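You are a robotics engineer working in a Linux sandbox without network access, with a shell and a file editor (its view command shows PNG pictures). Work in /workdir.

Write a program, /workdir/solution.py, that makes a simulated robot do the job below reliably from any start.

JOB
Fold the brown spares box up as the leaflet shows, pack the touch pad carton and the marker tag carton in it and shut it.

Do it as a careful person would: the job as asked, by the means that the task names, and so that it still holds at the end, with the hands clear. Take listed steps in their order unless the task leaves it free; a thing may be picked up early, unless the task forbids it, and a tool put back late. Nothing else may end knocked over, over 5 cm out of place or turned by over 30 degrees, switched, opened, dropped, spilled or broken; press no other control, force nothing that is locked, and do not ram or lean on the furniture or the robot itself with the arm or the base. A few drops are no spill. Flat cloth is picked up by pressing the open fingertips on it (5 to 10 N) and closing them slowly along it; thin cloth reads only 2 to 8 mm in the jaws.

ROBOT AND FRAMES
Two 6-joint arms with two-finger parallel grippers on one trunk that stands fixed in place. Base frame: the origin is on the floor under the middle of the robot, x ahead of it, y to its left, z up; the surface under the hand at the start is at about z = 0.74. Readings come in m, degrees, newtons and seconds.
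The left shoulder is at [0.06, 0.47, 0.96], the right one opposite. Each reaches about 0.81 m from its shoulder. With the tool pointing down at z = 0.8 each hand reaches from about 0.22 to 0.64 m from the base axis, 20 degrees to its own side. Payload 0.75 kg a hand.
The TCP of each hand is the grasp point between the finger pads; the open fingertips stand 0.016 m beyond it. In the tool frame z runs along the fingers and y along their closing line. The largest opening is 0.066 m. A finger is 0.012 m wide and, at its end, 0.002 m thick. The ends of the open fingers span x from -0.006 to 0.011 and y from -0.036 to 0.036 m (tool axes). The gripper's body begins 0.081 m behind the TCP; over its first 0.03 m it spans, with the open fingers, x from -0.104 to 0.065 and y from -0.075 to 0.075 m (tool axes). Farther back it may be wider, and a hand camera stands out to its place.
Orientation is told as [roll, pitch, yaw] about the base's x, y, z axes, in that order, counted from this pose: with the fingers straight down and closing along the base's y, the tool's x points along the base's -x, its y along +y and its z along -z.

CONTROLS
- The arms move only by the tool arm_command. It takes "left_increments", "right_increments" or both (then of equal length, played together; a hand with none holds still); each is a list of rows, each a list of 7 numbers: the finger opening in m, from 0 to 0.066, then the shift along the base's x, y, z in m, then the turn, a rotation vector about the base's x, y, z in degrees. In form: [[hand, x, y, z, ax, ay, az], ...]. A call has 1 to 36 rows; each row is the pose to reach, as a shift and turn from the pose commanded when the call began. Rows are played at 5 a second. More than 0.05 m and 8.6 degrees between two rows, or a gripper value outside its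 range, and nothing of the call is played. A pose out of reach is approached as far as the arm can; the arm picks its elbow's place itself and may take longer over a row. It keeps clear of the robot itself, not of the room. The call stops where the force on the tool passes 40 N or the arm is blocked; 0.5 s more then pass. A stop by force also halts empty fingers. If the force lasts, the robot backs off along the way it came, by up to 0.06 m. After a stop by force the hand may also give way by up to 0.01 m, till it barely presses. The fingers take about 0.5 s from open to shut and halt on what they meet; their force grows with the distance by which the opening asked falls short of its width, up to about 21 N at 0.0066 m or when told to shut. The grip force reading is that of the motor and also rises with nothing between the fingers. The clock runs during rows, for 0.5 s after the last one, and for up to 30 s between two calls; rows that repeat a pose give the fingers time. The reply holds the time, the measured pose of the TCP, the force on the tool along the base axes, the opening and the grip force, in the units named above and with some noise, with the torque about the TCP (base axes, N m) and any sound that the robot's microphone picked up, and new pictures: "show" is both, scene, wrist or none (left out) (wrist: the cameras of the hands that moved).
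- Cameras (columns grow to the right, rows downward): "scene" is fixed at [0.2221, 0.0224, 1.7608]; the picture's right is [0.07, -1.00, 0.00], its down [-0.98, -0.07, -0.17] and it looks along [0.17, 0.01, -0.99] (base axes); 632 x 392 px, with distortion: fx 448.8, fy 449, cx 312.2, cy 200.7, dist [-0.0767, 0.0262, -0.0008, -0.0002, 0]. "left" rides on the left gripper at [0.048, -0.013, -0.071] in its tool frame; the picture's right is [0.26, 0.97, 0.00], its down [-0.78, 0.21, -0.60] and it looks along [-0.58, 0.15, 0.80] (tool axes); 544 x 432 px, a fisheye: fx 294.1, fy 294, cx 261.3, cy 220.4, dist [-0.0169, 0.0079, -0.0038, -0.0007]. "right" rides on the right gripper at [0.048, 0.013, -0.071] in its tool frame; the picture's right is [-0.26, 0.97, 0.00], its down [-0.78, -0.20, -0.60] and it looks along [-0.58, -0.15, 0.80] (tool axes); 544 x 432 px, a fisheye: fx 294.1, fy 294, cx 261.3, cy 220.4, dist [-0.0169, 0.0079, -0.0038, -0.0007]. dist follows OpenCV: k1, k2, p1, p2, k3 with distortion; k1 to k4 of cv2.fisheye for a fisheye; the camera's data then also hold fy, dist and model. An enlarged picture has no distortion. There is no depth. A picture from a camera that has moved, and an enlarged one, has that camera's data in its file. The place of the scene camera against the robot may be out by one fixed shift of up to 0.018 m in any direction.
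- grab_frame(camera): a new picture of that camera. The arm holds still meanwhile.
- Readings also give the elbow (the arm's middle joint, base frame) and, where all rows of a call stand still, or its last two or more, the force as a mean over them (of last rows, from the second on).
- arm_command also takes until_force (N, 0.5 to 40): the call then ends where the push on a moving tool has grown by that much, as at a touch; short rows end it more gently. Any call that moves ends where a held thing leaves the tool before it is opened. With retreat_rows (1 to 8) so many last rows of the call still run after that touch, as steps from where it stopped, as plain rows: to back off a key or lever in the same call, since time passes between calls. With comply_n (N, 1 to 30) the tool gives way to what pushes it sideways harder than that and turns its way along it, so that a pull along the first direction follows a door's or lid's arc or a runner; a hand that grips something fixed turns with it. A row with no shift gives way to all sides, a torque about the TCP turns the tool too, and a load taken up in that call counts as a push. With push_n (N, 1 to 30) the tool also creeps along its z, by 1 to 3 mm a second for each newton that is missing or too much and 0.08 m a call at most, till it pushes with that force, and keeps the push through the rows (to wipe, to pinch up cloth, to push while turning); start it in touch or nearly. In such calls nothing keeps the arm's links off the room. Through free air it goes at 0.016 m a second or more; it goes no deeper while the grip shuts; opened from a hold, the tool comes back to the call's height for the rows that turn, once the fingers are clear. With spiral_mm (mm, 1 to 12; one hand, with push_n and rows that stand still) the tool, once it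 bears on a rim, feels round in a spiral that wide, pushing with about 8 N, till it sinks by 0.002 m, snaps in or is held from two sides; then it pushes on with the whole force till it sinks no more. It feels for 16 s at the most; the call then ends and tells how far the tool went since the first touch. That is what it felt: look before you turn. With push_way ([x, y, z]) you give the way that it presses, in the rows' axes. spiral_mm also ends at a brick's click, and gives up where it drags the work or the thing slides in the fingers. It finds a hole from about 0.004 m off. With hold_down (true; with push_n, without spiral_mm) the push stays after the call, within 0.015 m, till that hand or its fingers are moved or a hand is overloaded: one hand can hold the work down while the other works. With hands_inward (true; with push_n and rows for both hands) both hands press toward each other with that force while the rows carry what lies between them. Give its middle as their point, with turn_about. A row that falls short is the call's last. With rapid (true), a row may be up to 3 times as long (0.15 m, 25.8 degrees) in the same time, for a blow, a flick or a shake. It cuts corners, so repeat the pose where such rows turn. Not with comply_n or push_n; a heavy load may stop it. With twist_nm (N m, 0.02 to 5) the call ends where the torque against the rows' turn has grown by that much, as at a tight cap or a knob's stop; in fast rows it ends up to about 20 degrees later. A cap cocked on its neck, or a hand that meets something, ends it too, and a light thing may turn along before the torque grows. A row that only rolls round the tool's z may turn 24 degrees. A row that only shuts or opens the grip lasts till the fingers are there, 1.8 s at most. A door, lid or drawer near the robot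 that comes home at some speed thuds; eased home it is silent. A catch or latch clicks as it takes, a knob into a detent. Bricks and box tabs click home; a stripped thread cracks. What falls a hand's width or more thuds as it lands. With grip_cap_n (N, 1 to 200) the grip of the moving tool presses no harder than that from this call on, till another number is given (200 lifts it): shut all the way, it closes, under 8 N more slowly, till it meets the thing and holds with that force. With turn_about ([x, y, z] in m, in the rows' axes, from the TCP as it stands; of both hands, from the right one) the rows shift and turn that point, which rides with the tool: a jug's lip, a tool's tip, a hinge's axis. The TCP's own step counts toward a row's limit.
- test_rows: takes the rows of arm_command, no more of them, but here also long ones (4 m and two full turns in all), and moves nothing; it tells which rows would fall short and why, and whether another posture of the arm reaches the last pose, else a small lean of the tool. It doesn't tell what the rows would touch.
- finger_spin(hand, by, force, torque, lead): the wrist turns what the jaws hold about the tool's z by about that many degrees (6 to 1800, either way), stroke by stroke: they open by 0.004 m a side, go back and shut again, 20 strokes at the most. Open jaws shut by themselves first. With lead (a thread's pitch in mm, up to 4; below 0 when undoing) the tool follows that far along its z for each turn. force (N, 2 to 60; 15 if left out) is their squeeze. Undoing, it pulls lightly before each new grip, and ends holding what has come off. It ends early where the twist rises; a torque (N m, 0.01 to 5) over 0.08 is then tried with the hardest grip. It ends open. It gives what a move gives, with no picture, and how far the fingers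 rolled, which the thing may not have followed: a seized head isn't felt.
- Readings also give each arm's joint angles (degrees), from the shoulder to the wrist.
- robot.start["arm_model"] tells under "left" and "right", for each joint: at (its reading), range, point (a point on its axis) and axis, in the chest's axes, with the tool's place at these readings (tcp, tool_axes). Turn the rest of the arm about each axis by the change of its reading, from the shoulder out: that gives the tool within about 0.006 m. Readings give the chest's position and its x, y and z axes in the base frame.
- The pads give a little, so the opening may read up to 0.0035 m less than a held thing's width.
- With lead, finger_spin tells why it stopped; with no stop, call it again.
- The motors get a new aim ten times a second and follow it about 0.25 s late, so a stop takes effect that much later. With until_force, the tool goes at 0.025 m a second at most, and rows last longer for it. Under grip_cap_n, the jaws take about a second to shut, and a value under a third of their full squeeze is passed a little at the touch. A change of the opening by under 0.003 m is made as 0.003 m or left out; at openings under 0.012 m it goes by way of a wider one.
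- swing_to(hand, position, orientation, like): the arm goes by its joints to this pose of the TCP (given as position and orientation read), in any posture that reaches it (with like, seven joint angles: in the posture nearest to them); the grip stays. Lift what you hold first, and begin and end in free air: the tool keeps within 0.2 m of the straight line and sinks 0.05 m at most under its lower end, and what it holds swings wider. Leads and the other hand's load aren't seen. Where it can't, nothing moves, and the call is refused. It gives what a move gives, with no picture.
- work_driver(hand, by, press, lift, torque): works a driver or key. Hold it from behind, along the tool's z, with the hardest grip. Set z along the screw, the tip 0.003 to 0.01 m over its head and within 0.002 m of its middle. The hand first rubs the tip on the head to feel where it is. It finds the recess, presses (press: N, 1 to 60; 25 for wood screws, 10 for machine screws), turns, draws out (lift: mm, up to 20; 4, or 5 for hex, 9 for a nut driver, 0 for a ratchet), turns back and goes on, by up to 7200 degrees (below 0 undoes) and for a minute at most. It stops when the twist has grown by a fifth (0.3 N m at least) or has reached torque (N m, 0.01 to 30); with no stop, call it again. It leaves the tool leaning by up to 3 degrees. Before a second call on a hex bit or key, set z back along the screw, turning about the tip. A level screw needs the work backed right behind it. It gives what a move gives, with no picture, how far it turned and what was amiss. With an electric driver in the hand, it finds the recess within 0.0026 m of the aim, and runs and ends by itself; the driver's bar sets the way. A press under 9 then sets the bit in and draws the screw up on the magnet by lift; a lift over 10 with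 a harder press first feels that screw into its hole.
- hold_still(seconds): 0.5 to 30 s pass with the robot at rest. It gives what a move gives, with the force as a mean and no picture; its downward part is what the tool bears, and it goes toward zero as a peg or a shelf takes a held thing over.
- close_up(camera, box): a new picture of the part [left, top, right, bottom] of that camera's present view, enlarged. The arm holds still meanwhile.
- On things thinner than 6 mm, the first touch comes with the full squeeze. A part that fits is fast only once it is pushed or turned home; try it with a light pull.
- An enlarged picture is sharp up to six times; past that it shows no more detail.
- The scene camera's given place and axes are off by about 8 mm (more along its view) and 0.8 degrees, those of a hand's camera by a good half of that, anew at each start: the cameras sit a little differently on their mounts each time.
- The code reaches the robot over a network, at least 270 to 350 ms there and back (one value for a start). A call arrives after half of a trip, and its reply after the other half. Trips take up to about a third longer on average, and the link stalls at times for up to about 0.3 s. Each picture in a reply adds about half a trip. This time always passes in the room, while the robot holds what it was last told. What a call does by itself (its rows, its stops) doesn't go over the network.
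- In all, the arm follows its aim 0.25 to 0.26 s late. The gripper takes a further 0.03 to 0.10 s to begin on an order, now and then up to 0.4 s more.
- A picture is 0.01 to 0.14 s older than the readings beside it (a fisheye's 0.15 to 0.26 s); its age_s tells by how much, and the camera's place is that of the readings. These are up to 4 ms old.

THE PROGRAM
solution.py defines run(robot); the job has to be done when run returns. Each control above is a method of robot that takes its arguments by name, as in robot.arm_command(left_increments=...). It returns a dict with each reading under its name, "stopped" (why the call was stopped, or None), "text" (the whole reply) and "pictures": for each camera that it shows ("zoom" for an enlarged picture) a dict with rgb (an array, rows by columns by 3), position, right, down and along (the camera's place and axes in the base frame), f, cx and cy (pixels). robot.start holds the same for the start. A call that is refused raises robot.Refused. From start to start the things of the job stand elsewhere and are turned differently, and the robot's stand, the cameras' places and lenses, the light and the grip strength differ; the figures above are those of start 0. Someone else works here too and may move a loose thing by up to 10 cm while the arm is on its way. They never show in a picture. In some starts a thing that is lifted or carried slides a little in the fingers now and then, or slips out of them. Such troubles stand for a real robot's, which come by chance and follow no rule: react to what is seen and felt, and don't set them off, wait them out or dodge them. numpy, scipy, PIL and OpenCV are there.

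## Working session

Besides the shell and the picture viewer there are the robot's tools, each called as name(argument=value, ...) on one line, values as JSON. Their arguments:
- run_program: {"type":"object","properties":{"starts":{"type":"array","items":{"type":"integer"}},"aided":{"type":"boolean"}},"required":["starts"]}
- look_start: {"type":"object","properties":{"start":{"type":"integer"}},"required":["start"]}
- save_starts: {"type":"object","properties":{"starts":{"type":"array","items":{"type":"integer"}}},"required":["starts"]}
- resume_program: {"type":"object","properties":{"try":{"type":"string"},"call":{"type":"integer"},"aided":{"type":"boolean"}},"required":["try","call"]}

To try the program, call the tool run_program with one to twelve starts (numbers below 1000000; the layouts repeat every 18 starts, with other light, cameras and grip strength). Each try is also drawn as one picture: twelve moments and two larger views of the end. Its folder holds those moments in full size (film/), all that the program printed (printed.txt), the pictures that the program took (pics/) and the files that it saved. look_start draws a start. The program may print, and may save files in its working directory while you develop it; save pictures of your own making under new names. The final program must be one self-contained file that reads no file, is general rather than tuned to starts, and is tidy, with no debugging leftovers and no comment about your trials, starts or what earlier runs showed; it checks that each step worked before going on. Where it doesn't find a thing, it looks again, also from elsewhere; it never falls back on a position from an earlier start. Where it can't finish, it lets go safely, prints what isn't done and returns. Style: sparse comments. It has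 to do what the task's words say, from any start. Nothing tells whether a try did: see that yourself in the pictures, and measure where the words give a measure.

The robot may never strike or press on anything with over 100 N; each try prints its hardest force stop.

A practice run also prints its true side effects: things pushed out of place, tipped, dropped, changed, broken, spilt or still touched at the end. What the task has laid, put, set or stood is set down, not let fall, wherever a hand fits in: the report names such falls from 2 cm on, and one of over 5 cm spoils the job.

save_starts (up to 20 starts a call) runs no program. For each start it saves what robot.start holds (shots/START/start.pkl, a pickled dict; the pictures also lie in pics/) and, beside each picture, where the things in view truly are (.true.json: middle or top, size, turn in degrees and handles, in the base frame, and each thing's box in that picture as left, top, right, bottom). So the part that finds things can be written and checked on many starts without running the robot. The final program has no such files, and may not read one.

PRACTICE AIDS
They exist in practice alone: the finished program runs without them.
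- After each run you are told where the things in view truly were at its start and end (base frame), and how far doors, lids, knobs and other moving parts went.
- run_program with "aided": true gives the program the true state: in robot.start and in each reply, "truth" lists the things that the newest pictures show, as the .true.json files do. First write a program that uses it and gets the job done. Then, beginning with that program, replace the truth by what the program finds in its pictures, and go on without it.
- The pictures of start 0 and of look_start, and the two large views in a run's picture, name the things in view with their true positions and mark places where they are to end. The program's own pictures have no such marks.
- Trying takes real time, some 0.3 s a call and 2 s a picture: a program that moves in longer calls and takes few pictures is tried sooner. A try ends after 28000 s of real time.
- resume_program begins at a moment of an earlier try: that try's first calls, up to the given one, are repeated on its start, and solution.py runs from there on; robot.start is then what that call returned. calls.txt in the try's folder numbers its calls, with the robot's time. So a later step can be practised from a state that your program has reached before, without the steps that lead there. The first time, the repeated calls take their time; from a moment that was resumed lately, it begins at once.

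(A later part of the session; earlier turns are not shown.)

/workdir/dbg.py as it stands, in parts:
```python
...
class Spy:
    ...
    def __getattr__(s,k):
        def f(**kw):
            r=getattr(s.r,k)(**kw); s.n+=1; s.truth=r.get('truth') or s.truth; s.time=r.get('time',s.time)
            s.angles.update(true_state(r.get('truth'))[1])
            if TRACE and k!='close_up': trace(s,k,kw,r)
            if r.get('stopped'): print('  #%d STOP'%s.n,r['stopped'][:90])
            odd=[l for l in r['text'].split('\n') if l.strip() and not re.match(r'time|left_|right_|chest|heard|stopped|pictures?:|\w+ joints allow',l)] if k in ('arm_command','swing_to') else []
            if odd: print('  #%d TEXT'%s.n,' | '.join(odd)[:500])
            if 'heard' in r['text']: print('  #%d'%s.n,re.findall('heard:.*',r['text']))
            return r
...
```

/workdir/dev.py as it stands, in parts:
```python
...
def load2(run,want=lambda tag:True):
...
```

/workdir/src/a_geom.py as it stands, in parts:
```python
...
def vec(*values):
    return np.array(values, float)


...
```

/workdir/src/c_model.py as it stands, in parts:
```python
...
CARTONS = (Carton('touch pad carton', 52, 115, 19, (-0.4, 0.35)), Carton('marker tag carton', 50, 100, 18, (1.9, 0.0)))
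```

```bash
cd /workdir; sed -i "s/|stopped|/|stop|/" dbg.py; grep -v "stops so far" runs/061_start35/printed.txt | cut -c1-160 | head -5; grep -v "stops so far" runs/061_start30/printed.txt | cut -c1-130 | head -12; grep "^==" runs/061_start30/trace.txt | sed -n 2,26p | cut -c1-120;  grep "close_lid" runs/061_start30/trace.txt | head -13 | cut -d' ' -f1,4- | cut -c1-170
```

```text
  #51 STOP stopped in row 1 (right hand): the force on the tool passed its limit at 40 N (the reading
Looking again, since stopped in row 1 (right hand): the force on the tool passed its limit at 40 N (the readings are from after the stop); the commanded pose is
  (in fold_side-1, state 5, #45-52)
  #119 ['heard: click, click']
The box is folded, packed and shut.
  #105 STOP stopped in row 6 (right hand): the held thing left the tool; the commanded pose is now the
  #108 ['heard: click, click']
Looking again, since the touch pad carton is not squarely in the fingers.
  (in pack, state 16, #150-156)
  #224 STOP stopped in row 11 (right hand): the force on the tool passed its limit at 40 N (the readin
Looking again, since stopped in row 11 (right hand): the force on the tool passed its limit at 40 N (the readings are from after t
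  (in close_lid, state 23, #216-225)
  #238 STOP stopped in row 14 (left hand): the held thing left the tool; the commanded pose is now the
  #253 STOP stopped in row 5 (right hand): the force on the tool passed its limit at 40 N (the reading
Looking again, since stopped in row 5 (right hand): the force on the tool passed its limit at 40 N (the readings are from after th
  (in close_lid, state 26, #246-254)
  #272 STOP stopped in row 11 (right hand): the force on the tool passed its limit at 40 N (the readin
== move_home #22 [397.7  33.5  -0.9] 
== fold_side+1 #33 [396.5  34.4  -1.1] Fs=18 ERR Fs-7
== fold_side+1 #44 [394.1  34.7  -0. ] Fs=88 FF=-13 FB=-13
== fold_side-1 #55 [398.1  33.3   0.4] Ns=27
== fold_side-1 #66 [396.6  35.2   0.2] Ns=89 NF=-33 NB=-32
== fold_ear+1+1 #74 [396.5  34.    1.9] FB=91
== fold_ear+1-1 #82 [395.5  34.7   0.6] FF=91
== fold_ear-1+1 #90 [400.7  34.   -1. ] NB=91
== fold_ear-1-1 #98 [405.6  36.    0.9] NF=89
== fold_front #114 [408.6  36.    2. ] fw=88 wt=83 iw=96
== raise_back #127 [396.7  35.4  -0.5] bw=39 lid=2
== fold_wing+1 #135 [396.9  37.3  -0.6] bw=40 Fw=87
== fold_wing-1 #143 [398.2  38.5  -1.2] bw=40 lid=-4 Nw=84
== fold_flap #150 [398.2  39.5  -1.2] bw=36 fl=54
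== pack #158 [398.3  39.5  -1.2] 
== pack #168 [402.8  39.5  -0.3] 
== pack #178 [402.1  39.2  -0.4] 
== close_lid #191 [405.2 -25.5   1.3] bw=47 lid=19 Nw=79 Fw=89 fl=73
== move_home #197 [397.8  32.   -0.3] bw=45 lid=19 Nw=79 Fw=88 fl=73
== close_lid #210 [412.7 -28.5   3.6] bw=45 lid=22 Nw=78 Fw=88 fl=84
== move_home #216 [396.   33.9  -0.7] bw=45 lid=20 Nw=76 Fw=87 fl=86
== close_lid #229 [402.6   8.5  -0.8] bw=45 lid=20 Nw=74 Fw=89 fl=85 ERR Fw+4
== move_home #235 [398.7  33.5  -1. ] bw=46 lid=19 Nw=73 Fw=88 fl=86
== close_lid #246 [405.9  31.9  -2.4] bw=35 lid=17 Nw=81 Fw=86 fl=85
== close_lid #258 [413.7   9.3  -1.8] bw=46 lid=20 Nw=76 Fw=88 fl=86
#179 [401.9  39.2  -0.5] L[-29.9 404.  105.2] o56.0 F[-1  0  4] R[   0.5 -122.3   96.1] o11.9 F[-6 -5  4] 
#180 [401.9  39.3  -0.5] L[ -9.  286.1  79.1] o56.0 F[ 3  1 -7] R[ -0.2 -92.7  46.2] o13.6 F[-6 -8 14] 
#181 [402.   39.9  -0.5] L[  0.9 108.5  69.1] o56.0 F[-5  4  5] bw=88 lid=4
#182 [406.6  37.   -1.9] L[-0.9 82.7 63.4] o56.7 F[-9 13 13] NB=98 FB=96 wt=81 iw=98 bw=91 lid=41 Nw=83
#183 [409.6  31.2  -0.6] R[ -7.6 -62.4 141.3] o28.7 F[1 1 6] Ns=89 NB=100 FB=100 Nw=80 fl=96
#184 [409.4  30.5  -0.6] L[-2.  85.5 60.8] o56.7 F[8 2 6] R[ -8.1 -58.3 122.4] o33.9 F[-7 -9  3] fl=103
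#185 [404.7  27.3  -1.3] L[-2.4 85.3 61.2] o56.3 F[4 4 6] R[ -8.5 -44.  112.3] o30.8 F[-7 -9  4] NB=97 FB=96 fl=122
#186 [396.2  13.3  -0.3] L[-3.8 90.8 60. ] o56.0 F[1 0 3] R[ -4.3 -32.5  71.1] o30.8 F[2 1 4] NB=94 FB=94 lid=37 fl=70
#187 [405.  -21.4   1.1] L[  0.8 136.9  58.5] o56.0 F[-3  2  3] R[ -7.5 -10.4  59.5] o36.0 F[-10 -14   1] NB=92 FB=90 bw=65 lid=22 fl=78
#188 [404.9 -24.7   1.1] R[ -4.1  -7.4 109.5] o36.0 F[ 1  1 -6] bw=63 fl=74
#189 [404.9 -25.7   1.1] L[  2.2 177.4 110.4] o56.0 F[ 8 -4 -5] bw=50
#190 [404.9 -25.5   1.1] L[-65.3 396.6 310.6] o66.1 F[ 4  0 -3] R[ -77.6 -180.4  247.1] o65.8 F[9 5 2] bw=45 lid=20
== [405.2 -25.5   1.3] bw=47 lid=19 Nw=79 Fw=89 fl=73
```

```bash
cd /workdir && cat > x.py <<'E'
from dev import *
for run,ns in (('061_start30',(150,158)),('061_start33',(162,169)),('061_start34',(157,164))):
    for g in load2(run,lambda t:t[:4]=='pack'):
        if ns[0]<=g['n']<=ns[1]+1:
            T={t['name']:t for t in g['truth']}
            print(run,g['n'],g['tag'],[p.source for p in g['pics']],[(np.round(vec(*T[c.name]['centre'])*1e3),T[c.name]['yaw']) for c in CARTONS if c.name in T])
E
python x.py; grep -E "^#(4[89]|5[01]) " runs/061_start35/trace.txt | cut -c1-170; grep -B1 -A9 "fold_wing+1" runs/061_start30/trace.txt | sed -n 1,9p | cut -c1-170
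```

```text
061_start30 152 pack ['scene'] [(array([ 342., -258.,  749.]), 114.0), (array([ 575., -221.,  749.]), 92.0)]
061_start30 154 pack ['scene', 'right'] [(array([ 342., -258.,  749.]), 114.0), (array([ 575., -221.,  749.]), 92.0)]
061_start30 155 pack ['right'] [(array([ 362., -344.,  749.]), 108.0), (array([ 575., -221.,  749.]), 92.0)]
061_start30 158 pack. ['left', 'right', 'scene'] [(array([ 362., -344.,  749.]), 108.0), (array([ 575., -221.,  749.]), 92.0)]
061_start33 162 pack. ['left', 'right', 'scene'] [(array([432.,  35., 752.]), 179.0), (array([ 608., -260.,  749.]), -107.0)]
061_start33 164 pack ['scene'] [(array([432.,  35., 752.]), 179.0), (array([ 608., -260.,  749.]), -107.0)]
061_start33 166 pack ['scene', 'right'] [(array([432.,  35., 752.]), 179.0), (array([ 608., -260.,  749.]), -107.0)]
061_start33 167 pack ['right'] [(array([432.,  35., 752.]), 179.0), (array([ 653., -319.,  749.]), -112.0)]
061_start33 170 pack. ['left', 'right', 'scene'] [(array([432.,  35., 752.]), 179.0), (array([ 653., -319.,  749.]), -112.0)]
061_start34 157 pack. ['left', 'right', 'scene'] [(array([432.,  38., 752.]), 1.0), (array([ 551., -244.,  749.]), 136.0)]
061_start34 159 pack ['scene'] [(array([432.,  38., 752.]), 1.0), (array([ 551., -244.,  749.]), 136.0)]
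061_start34 161 pack ['scene', 'right'] [(array([432.,  38., 752.]), 1.0), (array([ 551., -244.,  749.]), 136.0)]
061_start34 162 pack ['right'] [(array([432.,  38., 752.]), 1.0), (array([ 561., -145.,  749.]), 139.0)]
061_start34 165 pack. ['left', 'right', 'scene'] [(array([432.,  38., 752.]), 1.0), (array([ 561., -145.,  749.]), 139.0)]
#48 t190 fold_side-1 [396.3  32.7  -1. ] R[-109.   -66.9    2.7] o57.4 F[-10 -11  24] 
#49 t195 fold_side-1 [396.5  32.7  -1.1] R[-106.1  -66.9    5.5] o52.2 F[-11 -13  25] Ns=7
#50 t197 fold_side-1 [396.7  32.7  -1. ] L[-106.3   63.1    4.9] o53.6 F[-8  6 20] 
#51 t198 fold_side-1 [398.4  33.5  -0.7] R[-112.5  -66.6    6.8] o64.8 F[5 6 4] 
-- state 13
#128 t508 fold_wing+1 [396.   35.4  -0.7] L[107.8 279.3 161. ] o59.8 F[ 1 -1  4] R[  0.8 -88.3  73.2] o44.1 F[-2 -3  3] 
#129 t514 fold_wing+1 [396.1  36.2  -0.7] L[108.5 233.7 119.5] o2.1 F[-2  1  3] R[  0.6 -88.7  11.7] o8.4 F[-7 -9 16] 
#130 t521 fold_wing+1 [395.7  36.5  -0.5] L[ 60.7 228.  129.7] o2.4 F[10 -1 -4] lid=-2 Fw=146 fl=-22
#131 t526 fold_wing+1 [395.7  36.9  -0.4] bw=40
#132 t532 fold_wing+1 [396.3  37.   -0.7] L[ 81.4 252.1 234.1] o30.1 F[ 2 -1 -5] Fw=85 fl=-4
#133 t534 fold_wing+1 [396.3  37.1  -0.7] R[  0.4 -89.2  99.3] o40.3 F[ 1  1 -6] 
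#134 t539 fold_wing+1. [396.2  37.1  -0.8] L[-74.9 328.2 309.4] o66.1 F[8 0 2] R[ -67.4 -247.3  247.3] o66.1 F[9 5 0] 
== fold_wing+1 #135 [396.9  37.3  -0.6] bw=40 Fw=87
```

```bash
cd /workdir; ls; wc -l src/*.py; cat mk.sh
```

```text
box0.py
cal0.pkl
cal0.py
cal1.py
cal39.pkl
cal9.pkl
coll.py
ctl1.py
dbg.py
design.py
dev.py
dry.py
ed.py
lib0.py
m.py
mk.sh
mont.py
old
pics
runs
shots
solution.py
src
st1.py
st2.py
st3.py
st4.py
start0
t.py
t2.py
t3.py
t4.py
t5.py
t6.py
t7.py
t8.py
t9.py
t_geom.py
t_vis.py
topv2.py
true_pose.json
v
vis0.py
x.py
  138 src/a_geom.py
  226 src/b_arms.py
  117 src/c_model.py
  277 src/d_vis.py
  104 src/e_eyes.py
  606 src/f_job.py
   69 src/g_run.py
 1537 total
# sh mk.sh [RUN STEP [LAST_STEP]] : build solution.py for development; with RUN STEP, for resume_program
cat src/[a-g]_*.py dbg.py m.py > solution.py
[ -n "$1" ] && python - "$@" <<'P'
import sys,pickle,base64
S=pickle.load(open(f'runs/{sys.argv[1]}/log.pkl','rb'))['states'][sys.argv[2]]; S['name']=sys.argv[2]; S['last']=sys.argv[3] if len(sys.argv)>3 else None
open('solution.py','a').write(f"\nimport base64\nRESUME=pickle.loads(base64.b64decode({base64.b64encode(pickle.dumps(S))!r}))\n"); print('resume',sys.argv[1],'call',S['n'])
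P
true
```

```bash
cd /workdir; cat src/f_job.py
```

```text
# The job

WORK_PLACE = Pose.on_table(395, 35, 0)
ACROSS = pointing((0, 0, -1), (-1, 0, 0))
BLANK_HULL = ConvexHull(mirrored([(83, -196), (135, -148), (135, 143), (122, 305), (66, 352)])).equations
SIDE_WIDTH = 48.3
NEAREST_X = 265
NEARLY_SHUT = 22


def toward_shoulder(hand, point):
    """Orientation for touching a point from above, leaning as its distance needs and away from the trunk."""
    away = (point - shoulder(hand))[:2]
    lean = np.interp(norm(away), (280, 400, 480, 640), (-15, 8, 8, 30))
    return rot(z=heading(away)) @ rot(y=-lean) @ DOWN if point[0] > NEAREST_X else leaning(20, 0)


def off_blank(blank, points):
    """How far each point lies outside the flat blank."""
    return (blank.local(points)[:, :2] @ BLANK_HULL[:, :2].T + BLANK_HULL[:, 2]).max(1)


def room_round(blank, things):
    return off_blank(blank, things).min(initial=99)


def distances(things, point):
    return np.linalg.norm((things - point)[:, :2], axis=1)


def work_place(things):
    places = [Pose((dx, dy, 0)) * WORK_PLACE for dx in (0, -15) for dy in range(0, 41, 10)]
    return max(places, key=lambda place: min(room_round(place, things), 15) - norm(place.p - WORK_PLACE.p) / 10)


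def drag_route(start, home, things):
    """Poses of the blank on a way home that keeps off the things, and where to press on it."""
    turn = np.clip(wrap(-heading(start.R[:, 0])), -70, 70)
    goal = Pose(home.p, start.turned(turn).R)
    axis = start.R.T @ rot(z=-turn / 2)[:, 1]
    for middle, half in ((135, 160), (100, 130), (55, 115)):
        spots = {hand: vec(0, middle, 3) + half * side * axis for hand, side in HANDS.items()}
        if abs(half * axis[0]) < 62 and start.world(spots['left'])[0] > 275:
            break
    shifts = [vec(dx, dy, 0) for dx in range(-90, 91, 30) for dy in range(-30, 91, 30)]
    routes = []
    for stops in [[start, goal]] + [[start, Pose(start.p + s, start.R), Pose(start.p + s, goal.R), goal] for s in shifts]:
        route = [between(a, b, part) for a, b in zip(stops, stops[1:]) for part in np.arange(1, 7) / 6]
        if all(pose.world(spot)[0] > 275 for pose in route for spot in spots.values()) or len(stops) == 2:
            length = sum(norm(a.p - b.p) for a, b in zip(stops, stops[1:]))
            routes.append((min(min(room_round(pose, things) for pose in route[2:]), 8) - length / 100 - len(stops), route))
    return max(routes, key=lambda scored: scored[0])[1], spots


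class Job:
    def __init__(self, robot):
        self.arms = Arms(robot)
        self.eyes = Eyes(robot, self.arms)
        self.go = self.arms.go
        self.box = self.home = self.doubted = self.things = self.off_table = None
        self.folds, self.shortfall = dict.fromkeys(CREASES, 0.0), dict.fromkeys(CREASES, 0.0)
        self.views, self.grasps = [], Counter()

    # Knowing the state

    def find_blank(self):
        self.arms.take_over()
        overview = self.eyes.overview()
        blank = search_box(overview, WORK_PLACE, {}, range(-180, 180, 3))
        self.box = blank and self.eyes.calibrate(blank)
        if self.box:
            self.note_things(self.eyes.recall(overview))
            self.home = work_place(self.things)

    def note_things(self, overview):
        things, self.off_table = clutter(overview)
        hidden = render(BOX_SLABS, panels(self.box, self.folds), overview.camera.p, things)[1] > 0
        self.things = things[(off_blank(self.box, things) > 12) & ~hidden]

    def lookout(self, hand):
        point, lean = ((-72, 330, 310), 30) if hand == 'left' else ((-72, -245, 248), -30)
        return [Pose(self.box.p).way(point, leaning(0, lean), 66, free=True)]

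    def survey(self, worked):
        """Measures the box from three sides; where it does not show as expected, seeks it and looks again."""
        for needed in (0.85, 0.8, 0.6):
            self.views = self.eyes.from_hands({hand: self.lookout(hand) for hand in HANDS}, cap=200)
            if self.arms.unsure:
                self.arms.take_over()
            self.views.append(self.eyes.close_up(self.box.world(list(product((-140, 140), (-200, 355), (0, 120))))))
            box, folds, fit = measure_box(self.views, self.box, self.folds, worked)
            if fit > needed:
                self.box, self.folds = box, folds
                return
            self.box = search_box(self.eyes.overview(), self.box, self.folds, range(-45, 46, 3)) or self.box
        raise Trouble('the box does not look as it should')

    def approach(self, ways, cap=200, carrying=False):
        """Brings the hands near the box and makes sure that it still lies where it was seen."""
        views = self.eyes.from_hands(ways, cap=cap, carrying=carrying)
        seen, _, fit = fit_box(views, self.box, self.folds, (24, 10, 5))
        confirmed = self.doubted and norm(self.doubted.p - self.box.p) < 4
        self.doubted = None
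        if not confirmed and (fit < 0.5 or norm(seen.p - self.box.p) > 6):
            self.doubted = self.box
            raise Trouble('the box seems to have moved')
        return views

    def astray(self):
        off = self.home.inverse() * self.box
        return max(abs(off.p).max(), 3.6 * abs(heading(off.R[:, 0])))

    def front_lacking(self):
        return 255 - sum(self.folds[name] for name in FRONT)

    def gape(self):
        return 180 - self.folds['back wall'] - self.folds['lid']

    def further(self, crease):
        """By how many degrees a crease has sprung back too far from square in the tries so far."""
        if self.folds[crease] > 60:
            self.shortfall[crease] = min(self.shortfall[crease] + 90 - self.folds[crease], 12)
        return self.shortfall[crease]

    def let_go(self):
        """Eases and opens both hands, and draws them back clear of the work."""
        ways = {}
        for hand in HANDS:
            here = replace(self.arms.here(hand), opening=min(self.arms.gap(hand) + 25, 66))
            back = replace(here, point=here.point - 50 * here.R[:, 2], step=10)
            ways[hand] = [here.raised(2, wait=3), back, back.raised(max(TABLE + 130 - back.point[2], 0))]
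        self.go(ways, cap=200)

    # Steps

    def move_home(self):
        if self.front_lacking() > 0:
            self.drag()
        else:
            self.approach({'right': [self.hold_front(110, 44, free=True), self.hold_front(75, 44)]})
            self.pull_home()
            self.release_front()

    def drag(self):
        """Slides the blank over the table under two fingertips."""
        route, spots = drag_route(self.box, self.home, self.things)

        def press(hand, point, height=0, **how):
            return Pose().way(point + vec(0, 0, height), toward_shoulder(hand, point), 0, **how)

        def stroke(hand):
            points = [pose.world(spots[hand]) for pose in [self.box] + route]
            travel = points[-1] - points[-7]
            points.append(points[-1] + unit(travel) * min(9 + 0.2 * norm(travel), 0.8 * norm(travel)))
            ways = [press(hand, points[0], 15, wait=1), press(hand, points[0], force=(0, 0, -8), step=5)]
            ways += [press(hand, end, force=5 * unit(end - start) + vec(0, 0, -8), step=8) for start, end in zip(points, points[1:])]
            return ways + [press(hand, points[-1], height) for height in (0, 30, 90)]

        self.approach({hand: [press(hand, self.box.world(spots[hand]), 85, free=True)] for hand in HANDS})
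        self.go({hand: stroke(hand) for hand in HANDS})
        self.box = route[-1]

    def fold_side(self, sx):
        if self.folds[f'{FLANK[sx]} side'] < 12:
            self.prise_side(sx)
        else:
            self.raise_side(sx)

    def prise_side(self, sx):
        """Gets a side off the table: one hand pinches its edge up a little, then the other rolls it higher."""
        lifter, roller = ('left', 'right')[::sx]
        press, lean_in, level, start = (0, 0, -21), (-3.5, 0, -21), -3.2, -1.5

        def lift(tilt, opening, z=2, **how):
            return self.box.turned(90 - 90 * sx).way((72.5, 68, z), rot(y=-tilt) @ ACROSS, opening, 1, **how)

        def roll(tilt, opening, z=2, x=81, **how):
            R = rot(y=-tilt) @ rot(x=np.interp(tilt, (3, 22), (25, 8))) @ ACROSS
            return self.box.turned(90 - 90 * sx).way((x, -68, z), R, opening, 1, across=8.5, **how)

        def edge(angle, tilt):
            """The side's edge as seen from the finger on the floor: along the jaws and across them."""
            return vec(5.5 + SIDE_WIDTH * cos(angle), SIDE_WIDTH * sin(angle) - 3) @ rot(z=tilt)[:2, :2]

        def span(tilt):
            return edge(brentq(lambda angle: edge(angle, tilt)[1] - edge(8, start)[1], -12, tilt + 46), tilt)[0]

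        self.approach({lifter: [lift(level, 66, 120, free=True), lift(level, 66, 60)],
                       roller: [roll(start, 58, 120, free=True), roll(start, 58, 60)]})
        self.go({lifter: [lift(level, 66, 15, wait=2), lift(level, 66, 3, step=4), lift(level, 66, force=press)],
                 roller: [roll(start, 58, 15), roll(start, 58, 3, step=4), roll(start, 58, force=press)]})
        self.go({lifter: [lift(level, 0, gap=62, wait=5, force=lean_in)]}, cap=8)
        self.go({lifter: [lift(tilt, 0, gap=self.arms.gap(lifter), force=lean_in, wait=tilt < 0)
                          for tilt in (-2.8, -2.4, -2, -1.6, -1.2, -0.8, -0.4, 0, 1, 2, 3.5)]})
        if sx * self.box.local(self.arms.tip(lifter, -1))[0] < 129:
            raise Trouble('the edge slipped off the finger')
        self.go({roller: [roll(start, 0, gap=53, wait=5, force=lean_in)]}, cap=10)
        self.go({lifter: [lift(3, 66, 3, wait=1), lift(3, 66, 30), self.box.turned(90 - 90 * sx).way((71, 170, 120), ACROSS, 66)]})
        slack = self.arms.gap(roller) - span(start)
        for tilts in np.split(np.linspace(start, 50, 24)[1:], [7]):
            if self.arms.gap(roller) < 30:
                raise Trouble('the edge slipped off the finger')
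            self.go({roller: [roll(tilt, 0, gap=span(tilt) + slack, force=lean_in) for tilt in tilts]})
        x = sx * self.box.local(self.arms.tip(roller, 1, 8.5))[0]
        self.go({roller: [roll(25, 0, x=x, gap=self.arms.gap(roller) + 1, force=(0, 0, -12)),
                          roll(25, 62, 6, x, wait=2), roll(20, 62, 90, x)]})
        self.folds[f'{FLANK[sx]} side'] = 25

    def raise_side(self, sx):
        """Pushes a side well past upright, since it springs back, while the other hand holds the floor down."""
        pusher, holder = ('left', 'right')[::sx]
        R, y, aim = rot(x=-20) @ ACROSS, 22, 148 - 3 * sx + 0.5 * self.further(f'{FLANK[sx]} side')

        def frame():
            return self.box.turned(90 - 90 * sx)

        def hold(z, push=0, press=0, **how):
            return frame().way((-40, -35, z), leaning(-15, -26), 0, force=(push, 0, -press), **how)

        def outside(z, **how):
            return frame().way((142, y, z), R, 40, -1, **how)

        def under(angle):
            point = (86 + SIDE_WIDTH * cos(angle), y, np.interp(angle, (25, 45, 80), (6, 15, 30)))
            return frame().way(point, R, 40, -1, force=(-min(angle / 8, 6), 0, 1), step=5)

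        def spring(angle):
            return 0.049 * angle + 1.2 + np.interp(angle, (135, 150), (0, 7))

        def over(angle, force, **how):
            inward, radius = vec(-sin(angle), 0, cos(angle)), np.interp(angle, (90, 125), (33, 40))
            point = vec(86.5 + radius * cos(angle), y, 2.5 + radius * sin(angle)) - 1.5 * inward
            return frame().way(point, R, 40, -1, force=force * inward, **how)

        self.approach({holder: [hold(100, free=True), hold(55)], pusher: [outside(120, free=True), outside(60)]})
        self.go({holder: [hold(15), hold(4, step=5), hold(2, 0, 22)], pusher: [outside(30), outside(6, wait=1), under(25)]})
        self.go({holder: [hold(2, 3, 22), hold(2, 4, 22)],
                 pusher: [under(angle) for angle in (35, 45, 55, 65, 80)] + [over(90, spring(90), step=5)]})
        self.go({pusher: [over(angle, spring(angle), step=5) for angle in np.linspace(95, aim, 10)]})
        force = spring(aim)
        for _ in range(2):
            tip = frame().local(self.arms.tip(pusher, -1))
            short = aim - heading((tip[0] - 86.5, tip[2] - 2.5)) - 2
            if short < 3:
                break
            force += min(0.6 * short, 3)
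            self.go({pusher: [over(aim, force, wait=1)]})
        self.arms.dwell(5)
        self.go({holder: [hold(2, 2, 22), hold(2, 0, 22)],
                 pusher: [over(angle, spring(angle) / 4, step=8) for angle in (130, 110, 90, 75)] + [over(75, 0).raised(70)]})
        self.go({holder: [hold(20), hold(110)]})
        self.folds[f'{FLANK[sx]} side'] = 88

    def fold_ear(self, sx, sy):
        """Sweeps an ear round with one finger and pinches it toward its side, which the other hand holds."""
        pusher, holder = ('left', 'right')[::sy]
        ear, flat = f'{FLANK[sx]} {END[sy]} ear', pointing((0, 0, -1), (sy, 0, 0))
        gap = 24 - 0.7 * self.further(ear)
        R = rot(x=(-25 if (sx, sy) == (1, -1) else -15) * sy) @ flat

        def hold(z, opening, **how):
            point = ((86.5 + 0.05 * z) * sx, -58 if sy > 0 else 42, z)
            return self.box.way(point, rot(y=3 * sx) @ rot(x=22 * sy) @ flat, opening, **how)

        def sweep(angle, opening, **how):
            along, inward = vec(-sx * sin(angle), sy * cos(angle), 0), vec(-sx * cos(angle), -sy * sin(angle), 0)
            finger = 1.5 + 11 * abs(sin(angle)) + 9 * max(cos(angle), 0)
            point = vec(88.5 * sx, 88.2 * sy, 48) + 32 * along - finger * inward
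            return self.box.way(point, R, opening, -sx * sy, depth=21, force=(angle + 30) / 120 * inward, **how)

        def jaws(x, y, z, opening, **how):
            return self.box.way((x * sx, y * sy, z), R, opening, depth=21, **how)

        self.approach({holder: [hold(110, 36, free=True), hold(70, 36)],
                       pusher: [sweep(-35, 0).raised(80, free=True), sweep(-35, 0).raised(45)]})
        self.go({holder: [hold(10, 36, step=10), hold(10, 0, wait=4), hold(7, 0, force=(0, 0, -14))], pusher: [sweep(-35, 0)]})
        self.go({pusher: [sweep(angle, np.interp(angle, (10, 55), (0, 66)), step=7, gradual=True) for angle in range(-25, 116, 10)]
                 + [jaws(67, 62, 48, 46, gradual=True, step=5), jaws(90 - gap / 2, 62, 48, gap, gradual=True, step=2, wait=3)]})
        self.arms.dwell(4)
        self.go({pusher: [jaws(69, 62, 48, 48, gradual=True, step=4)] + [sweep(angle, 66, step=7, gradual=True) for angle in (115, 100, 85, 70)]
                 + [sweep(70, 66).raised(70)]})
        self.go({holder: [hold(9, 0), hold(9, 30, wait=2), hold(90, 30)]})
        self.folds[ear] = 89

    def fold_front(self):
        if self.front_lacking() > 0:
            self.roll_front()
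        else:
            self.seat_front()

    def roll_front(self):
        """Lifts the front wall, rolls the inner wall over the ears and squeezes it home."""
        def hold(z, opening, tilt=0, **how):
< truncated lines 294-366 >
...=0, **how):
            return self.box.way((np.interp(y, (200, 330), (0, -25)), y, z), rot(x=-58) @ DOWN, 0, force=(0, -push, 0), **how)

        def arc(angle, **how):
            radius = np.interp(angle, (13, 35, 50, 70, 86), (232, 222, 200, 170, 140))
            return under(91.6 + radius * cos(angle), 1.5 + radius * sin(angle), **how)

        hold = self.hold_front
        self.approach({'right': [hold(110, 44, free=True), hold(75, 44)], 'left': [under(400, 120, free=True)]})
        self.pull_home()
        self.go({'right': [hold(12, 0, tilt) for tilt in (5, 10, 15, 20, 24)]})
        self.go({'left': [under(385, 85), arc(13, step=10)]})
        self.go({'right': [hold(12, 0, tilt) for tilt in (18, 12, 6, 0)] + [hold(9, 0, force=(0, 0, -14))]})
        self.go({'left': [arc(angle, step=12) for angle in range(20, 87, 6)]
                 + [under(103, 70, 2, step=10), under(102, 50, 3, step=5), under(94, 42, 5, step=4, wait=2)]})
        self.arms.dwell(5)
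        self.go({'left': [under(125, 35, step=8), under(200, 60), under(330, 140), under(390, 170), under(390, 270)]})
        self.release_front()
        self.folds['back wall'] = 38

    def fold_wing(self, sx):
        """Pinches a wing and rolls it far over its crease, while the other hand holds the box."""
        def grip(angle, opening, out=0, **how):
            slant = np.interp(angle, (20, 90), (0, 28))
            wing = panels(self.box, self.folds)['lid'] * Pose((81.8 * sx, 278, 1.5), rot(y=-angle * sx))
            return wing.way((27 * sx, 0, 0), rot(z=-slant * sx) @ pointing((0, -1, 0), (0, 0, sx)), opening, depth=-out, **how)

        hold, name = self.hold_front, f'{FLANK[sx]} wing'
        start, aim = self.folds[name], 151 + 0.7 * self.further(name)
        self.approach({'right': [hold(110, 44, free=True), hold(75, 44)], 'left': [grip(start, 60, 100, free=True), grip(start, 60, 60)]})
        self.go({'right': [hold(12, 44, step=10), hold(12, 0, wait=4), hold(9, 0, force=(0, 0, -14))],
                 'left': [grip(start, 60, step=10), grip(start, 0, wait=5)]})
        self.go({'left': [grip(angle, 0, turn=7) for angle in np.linspace(start, aim, 11)[1:]]})
        self.arms.dwell(5)
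        self.go({'left': [grip(angle, 0, turn=7) for angle in (130, 110, 90)] + [grip(90, 30, wait=3), grip(90, 30, 100)]})
        self.release_front()
        self.folds[name] = 85

    def fold_flap(self, aim=110):
        """Bends the flap past square; it springs half way back, which later holds the lid shut."""
        def grip(angle, y, opening, give=0, **how):
            folds = {'back wall': self.folds['back wall'] - give / 2, 'lid': self.folds['lid'] - give / 2, 'flap': angle}
            return panels(self.box, folds)['flap'].way((0, y, 1.5), pointing((0, -1, 0), (0, 0, -1)), opening, **how)

        hold, start = self.hold_front, self.folds['flap']
        give = max(self.folds['back wall'] + self.folds['lid'] - 36, 0)
        self.approach({'right': [hold(110, 44, free=True), hold(75, 44)], 'left': [grip(start, 410, 60, free=True), grip(start, 385, 60)]})
        self.go({'right': [hold(12, 44, step=10), hold(12, 0, wait=4), hold(9, 0, force=(0, 0, -14))],
                 'left': [grip(start, 322, 60, step=10), grip(start, 322, 0, wait=5)]})
        self.go({'left': [grip(start + (aim - start) * part, 322, 0, give * part) for part in np.arange(1, 8) / 7]})
        self.go({'left': [grip(56 + (aim - 56) * part, 322, 0, give * part) for part in (0.67, 0.33, 0)]
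                 + [grip(56, 322, 30, wait=3), grip(56, 395, 30)]})
        self.release_front()
        self.folds['flap'] = 56

    def find_carton(self, carton):
        """Seeks a carton in the pictures at hand, then from further places."""
        self.note_things(self.eyes.overview())
        views = self.views + [self.eyes.close_up(BASE.world(list(product((180, 720), (-450, 140), [0]))))]
        middle = BASE.world((460, -180, 0))
        pose = search_carton(views, carton, middle, 310)
        for x, y, lean in ((300, -300, 0), (460, -300, 0), (520, -200, -25), (400, -80, 0)):
            if not pose:
                views = self.eyes.from_hands({'right': [BASE.way((x, y, 250), leaning(lean, -10), 66, free=True)]})
                pose = search_carton(views, carton, middle, 310)
        if not pose:
            raise Trouble(f'the {carton.name} was not found')
        return pose

    def unpacked(self):
        """The cartons that are not seen lying in their places in the box, with these places; the most urgent first."""
        left = []
        for carton, x in zip(CARTONS, (35, -35)):
            slot = self.box * Pose((x, 0, 0))
            pose = search_carton(self.views, carton, self.box.world((0, 0, 3)), 90)
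            corners = [(carton.width / 2 * sx, carton.length / 2 * sy, 0) for sx, sy in product((1, -1), repeat=2)]
            if not pose or (abs(slot.local(pose.world(corners)))[:, :2] > (40, 76)).any():
                left.append((not pose, self.grasps[carton.name] // 3, carton, slot))
        return [entry[2:] for entry in sorted(left, key=lambda entry: entry[:2])]

    def carry_plan(self, pose, slot):
        """The best way to take a carton to its slot: its ease, the carton's frame and the tool's pose in that."""
        others, plans = self.things[distances(self.things, pose.p) > 80], []
        for turn, flip, pitch, shift in product((0, 180), (1, -1), (20, 26), (0, -20)):
            source, grip = pose.turned(turn), Pose((0, shift, 0), rot(x=pitch) @ pointing((0, 0, -1), (flip, 0, 0)))
            stops = [(between(source, slot, part), 80) for part in np.linspace(0, 1, 9)] + [(source, 5), (slot, 8)]
            ease = min(margin('right', frame.way(grip.p + (0, 0, z), grip.R, 0)) for frame, z in stops)
            ease = min(ease, ((source * grip).world((0, 0, -100))[0] - NEAREST_X) / 2)
            room = distances(others, source.world((0, shift - 110 - 20 * flip, 0))).min(initial=99)
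            plans.append((min(ease, 8) + min(room, 40) / 10 - pitch / 10 + shift / 3, ease, source, grip))
        return max(plans, key=lambda plan: plan[0])[1:]

    def fetch(self, carton, pose, slot):
        """Slides a carton, with a fingertip on its top, to where it is easier to take."""
        others = np.vstack([self.things[distances(self.things, pose.p) > 80], self.off_table,
                            self.box.world([(x, -93, 0) for x in range(-90, 91, 30)])])

        def worth(goal):
            room = [distances(others, pose.p + (goal - pose.p) * part).min() for part in (0.25, 0.5, 0.75, 1)]
            ease = self.carry_plan(Pose(goal, pose.R), slot)[0]
            return min(*room, 60) + min(room[-1], 70) + 6 * min(ease, 6) - norm(goal - pose.p) / 10

        def press(point, z, **how):
            return Pose().way(point + vec(0, 0, carton.height + z), toward_shoulder('right', point), 0, **how)

        goal = max((vec(x, y, TABLE) for x in range(360, 541, 30) for y in range(-330, -179, 30)), key=worth)
        self.go({'right': [press(pose.p, 70, free=True), press(pose.p, 12), press(pose.p, -1, force=(0, 0, -5), step=4),
                           press(goal, -1, force=2 * unit(goal - pose.p) + vec(0, 0, -5), step=8), press(goal, 90)]}, cap=200)

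    def pack(self):
        """Takes the next carton by its width and sets it down in the box."""
        def at(frame, z, opening, **how):
            return frame.way(grip.p + (0, 0, z), grip.R, opening, **how)

        def slip(views, frame, z):
            """By how much the carton lies along its length from where the fingers are meant to have it."""
            held = search_carton(views[:1], carton, frame.world((0, 0, z)), 64, (0, 6, 12), 0.25)
            return frame.local(held.p)[1] if held else 0

        def set_down(frame, z):
            self.go({'right': [at(frame, 30, 0, step=10), at(frame, z, 0, step=4, wait=1)]}, carrying=True)
            self.go({'right': [at(frame, z, width + 6, wait=3), at(frame, 40, width + 6, step=8), at(frame, 100, width + 6)]})

        carton, slot = self.unpacked()[0]
        self.grasps[carton.name] += 1
        pose = self.find_carton(carton)
        ease, source, grip = self.carry_plan(pose, slot)
        if ease < 0 and abs(self.box.local(pose.p)).max() > 130:
            self.fetch(carton, pose, slot)
            return
        views = self.eyes.from_hands({'right': [at(source, 130, 66, free=True), at(source, 80, 66)]}, cap=200)
        seen = search_carton(views, carton, source.p, 30)
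        turn = seen and wrap(heading(source.R.T @ seen.R[:, 0]), 180)
        if not seen or norm(seen.p - source.p) > 20 or abs(turn) > 15:
            raise Trouble(f'the {carton.name} has moved')
        source = Pose(seen.p, source.turned(turn).R)
        views = self.eyes.from_hands({'right': [at(source, 40, 66), at(source, 5, 66, step=8), at(source, 5, 0, wait=3), at(source, 5, 0)]}, cap=14)
        width = self.arms.gap('right')
        if abs(width + 1 - carton.width) > 6 or abs(slip(views, source, 0)) > 14:
            raise Trouble(f'the {carton.name} is not squarely in the fingers')
        try:
            views = self.approach({'right': [at(source, 82, 0, step=12), at(slot, 82, 0)], 'left': self.lookout('left')}, None, True)
            offset = slip(views, slot, 77)
            if abs(offset) > 25 or self.arms.gap('right') < width - 6:
                raise Trouble(f'the {carton.name} has slipped')
        except Trouble:
            if self.arms.gap('right') > width - 6:
                self.go({'right': [at(source, 82, 0)]}, carrying=True)
                set_down(source, 5)
            raise
        set_down(slot * Pose((0, -offset, 0)), 7.5)

    def close_lid(self):
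        """The next move toward a shut lid, whose wings and flap have to be bent far enough to go inside."""
        slack_wings = [sx for sx in FLANK if self.folds[f'{FLANK[sx]} wing'] < 74]
        if self.gape() < NEARLY_SHUT:
            self.press_lid()
        elif not slack_wings and self.folds['flap'] > 45:
            self.shut()
        elif self.gape() < 105:
            self.reopen()
        elif slack_wings:
            self.fold_wing(slack_wings[0])
        else:
            self.fold_flap()

    def behind_lid(self, back, lid, reach, lean, **how):
        """The left hand's upper finger on the outside of the lid, so far from its crease."""
        point = panels(Pose(), {'back wall': back, 'lid': lid})['lid'].world((0, 139.7 + reach, -0.5))
        return self.box.way(point - (np.interp(reach, (120, 250), (0, 30)), 0, 0), rot(x=-lean) @ DOWN, 56, -1, **how)

    def on_lid(self, z, press=0, lean=0, **how):
        """One finger on the lid and the other over the front wall."""
        return self.box.way((0, -52, z), rot(x=lean) @ DOWN, 36, 1, force=(0, 0, -press), **how)

    def shut(self):
        """Swings the lid over with one hand, bends its flap in with the other and presses it down."""
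        R, lid = rot(x=45) @ DOWN, self.behind_lid

        def hook(y, z, **how):
            return self.box.way((0, -86.5 + y, 52 + z), rot(x=55) @ DOWN, 12, 1, **how)

        def swing(angle):
            force = min(2 + angle / 5, 5) * vec(0, -cos(angle), -sin(angle))
            return lid(90, angle, 46, np.interp(angle, (0, 54), (62, 45)), force=force, step=4)

        def backstop(push=0):
            return lid(90, 54, 46, 45, force=(0, -1 - push, -3))

        def fork(gape, flap, extra=7, push=0, **how):
            """One finger behind the flap and the other on the lid, which gapes by the given angle."""
            poses = panels(Pose(), {'back wall': 90, 'lid': 90 - gape, 'flap': flap})
            point, up = poses['flap'].world((0, 336.8, 0)), -poses['lid'].R[:, 2]
            opening = (poses['lid'].world((0, 300, 0)) - point) @ up / (R[:, 1] @ up)
            return self.box.way(point, R, opening + extra, -1, force=(0, push, -1), gradual=True, **how)

        bend, flap = np.clip(self.folds['lid'], 0, 50), self.folds['flap']
        start = np.clip(self.folds['back wall'], 38 - bend, 55)
        self.approach({'right': [hook(-30, 50, free=True)], 'left': [lid(15, 0, 260, 62).raised(z, free=True) for z in (130, 50)]})
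        self.go({'right': [hook(-12, 10), hook(0, 5, step=5), hook(0, 0, force=(0, 0, -12), step=3)],
                 'left': [lid(20, 0, 250, 62), lid(start - 8, bend, 160 - bend, 62, step=12)]})
        self.go({'left': [lid(back, bend, np.interp(back + 1.3 * bend, (40, 50, 65, 80, 90), (160, 150, 120, 75, 45)), 62, step=12)
                          for back in np.linspace(start, 90, 9)]})
        self.go({'left': [swing(angle) for angle in (10, 20, 30, 38, 46, 54) if angle > bend] + [backstop()]})
        self.go({'right': [hook(0, 3, step=3), hook(-45, 10, step=10), hook(-45, 100), fork(48, flap)]
                 + [fork(gape, flap, step=8) for gape in (42, 36, 30)]})
        for stage in (((28, flap + 10), (27, 80)), ((26, 92), (24, 102, 5)), ((19, 102, 1), (14, 102, 1), (10, 102, 1))):
            pushes = [min((shape[1] - flap) / 5, 8) for shape in stage]
            self.go({'right': [fork(*shape, push=push, step=4) for shape, push in zip(stage, pushes)],
                     'left': [backstop(push) for push in pushes]})
        self.go({'right': [self.on_lid(z, 4, lean, step=3) for z, lean in ((76, 33), (71, 18), (64, 0))],
                 'left': [backstop(3), backstop()]})
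        self.press_home()
        self.go({'left': [lid(90, 40, 60, 45), lid(90, 0, 80, 45)]})

    def reopen(self):
        """Draws the lid back by its flap, so that the flap can be bent anew."""
        def draw(part, height=0, **how):
            folds = {name: self.folds[name] + (goal - self.folds[name]) * part for name, goal in (('back wall', 25), ('lid', 18))}
            edge = panels(Pose(), {**self.folds, **folds})['flap'].world((0, 352, 3))
            return self.box.way(edge + vec(0, -8, height - 20), rot(x=-15) @ DOWN, 0, **how)

        hold = self.hold_front
        self.approach({'right': [hold(110, 44, free=True), hold(75, 44)], 'left': [draw(-0.1, 70, free=True)]})
        self.go({'right': [hold(12, 44, step=10), hold(12, 0, wait=4), hold(9, 0, force=(0, 0, -14))], 'left': [draw(-0.1)]})
        self.go({'left': [draw(part, step=12) for part in np.linspace(0, 1, 11)]})
        self.go({'left': [draw(part, step=12) for part in np.linspace(0.9, 0.4, 6)] + [draw(0.4, 70)]})
        self.release_front()
        self.folds.update({'back wall': 22, 'lid': 30})

    def press_lid(self):
        self.approach({'right': [self.on_lid(140, free=True)]})
        self.go({'right': [self.on_lid(95), self.on_lid(60, 4, step=5)]})
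        self.press_home()

    def press_home(self):
        """Presses the lid down till the other finger meets the front wall."""
        self.go({'right': [self.on_lid(52, 8, step=3), self.on_lid(52, 12, wait=3), self.on_lid(56), self.on_lid(110)]})
        self.folds.update({'back wall': 88, 'lid': 91, 'flap': 88})
```

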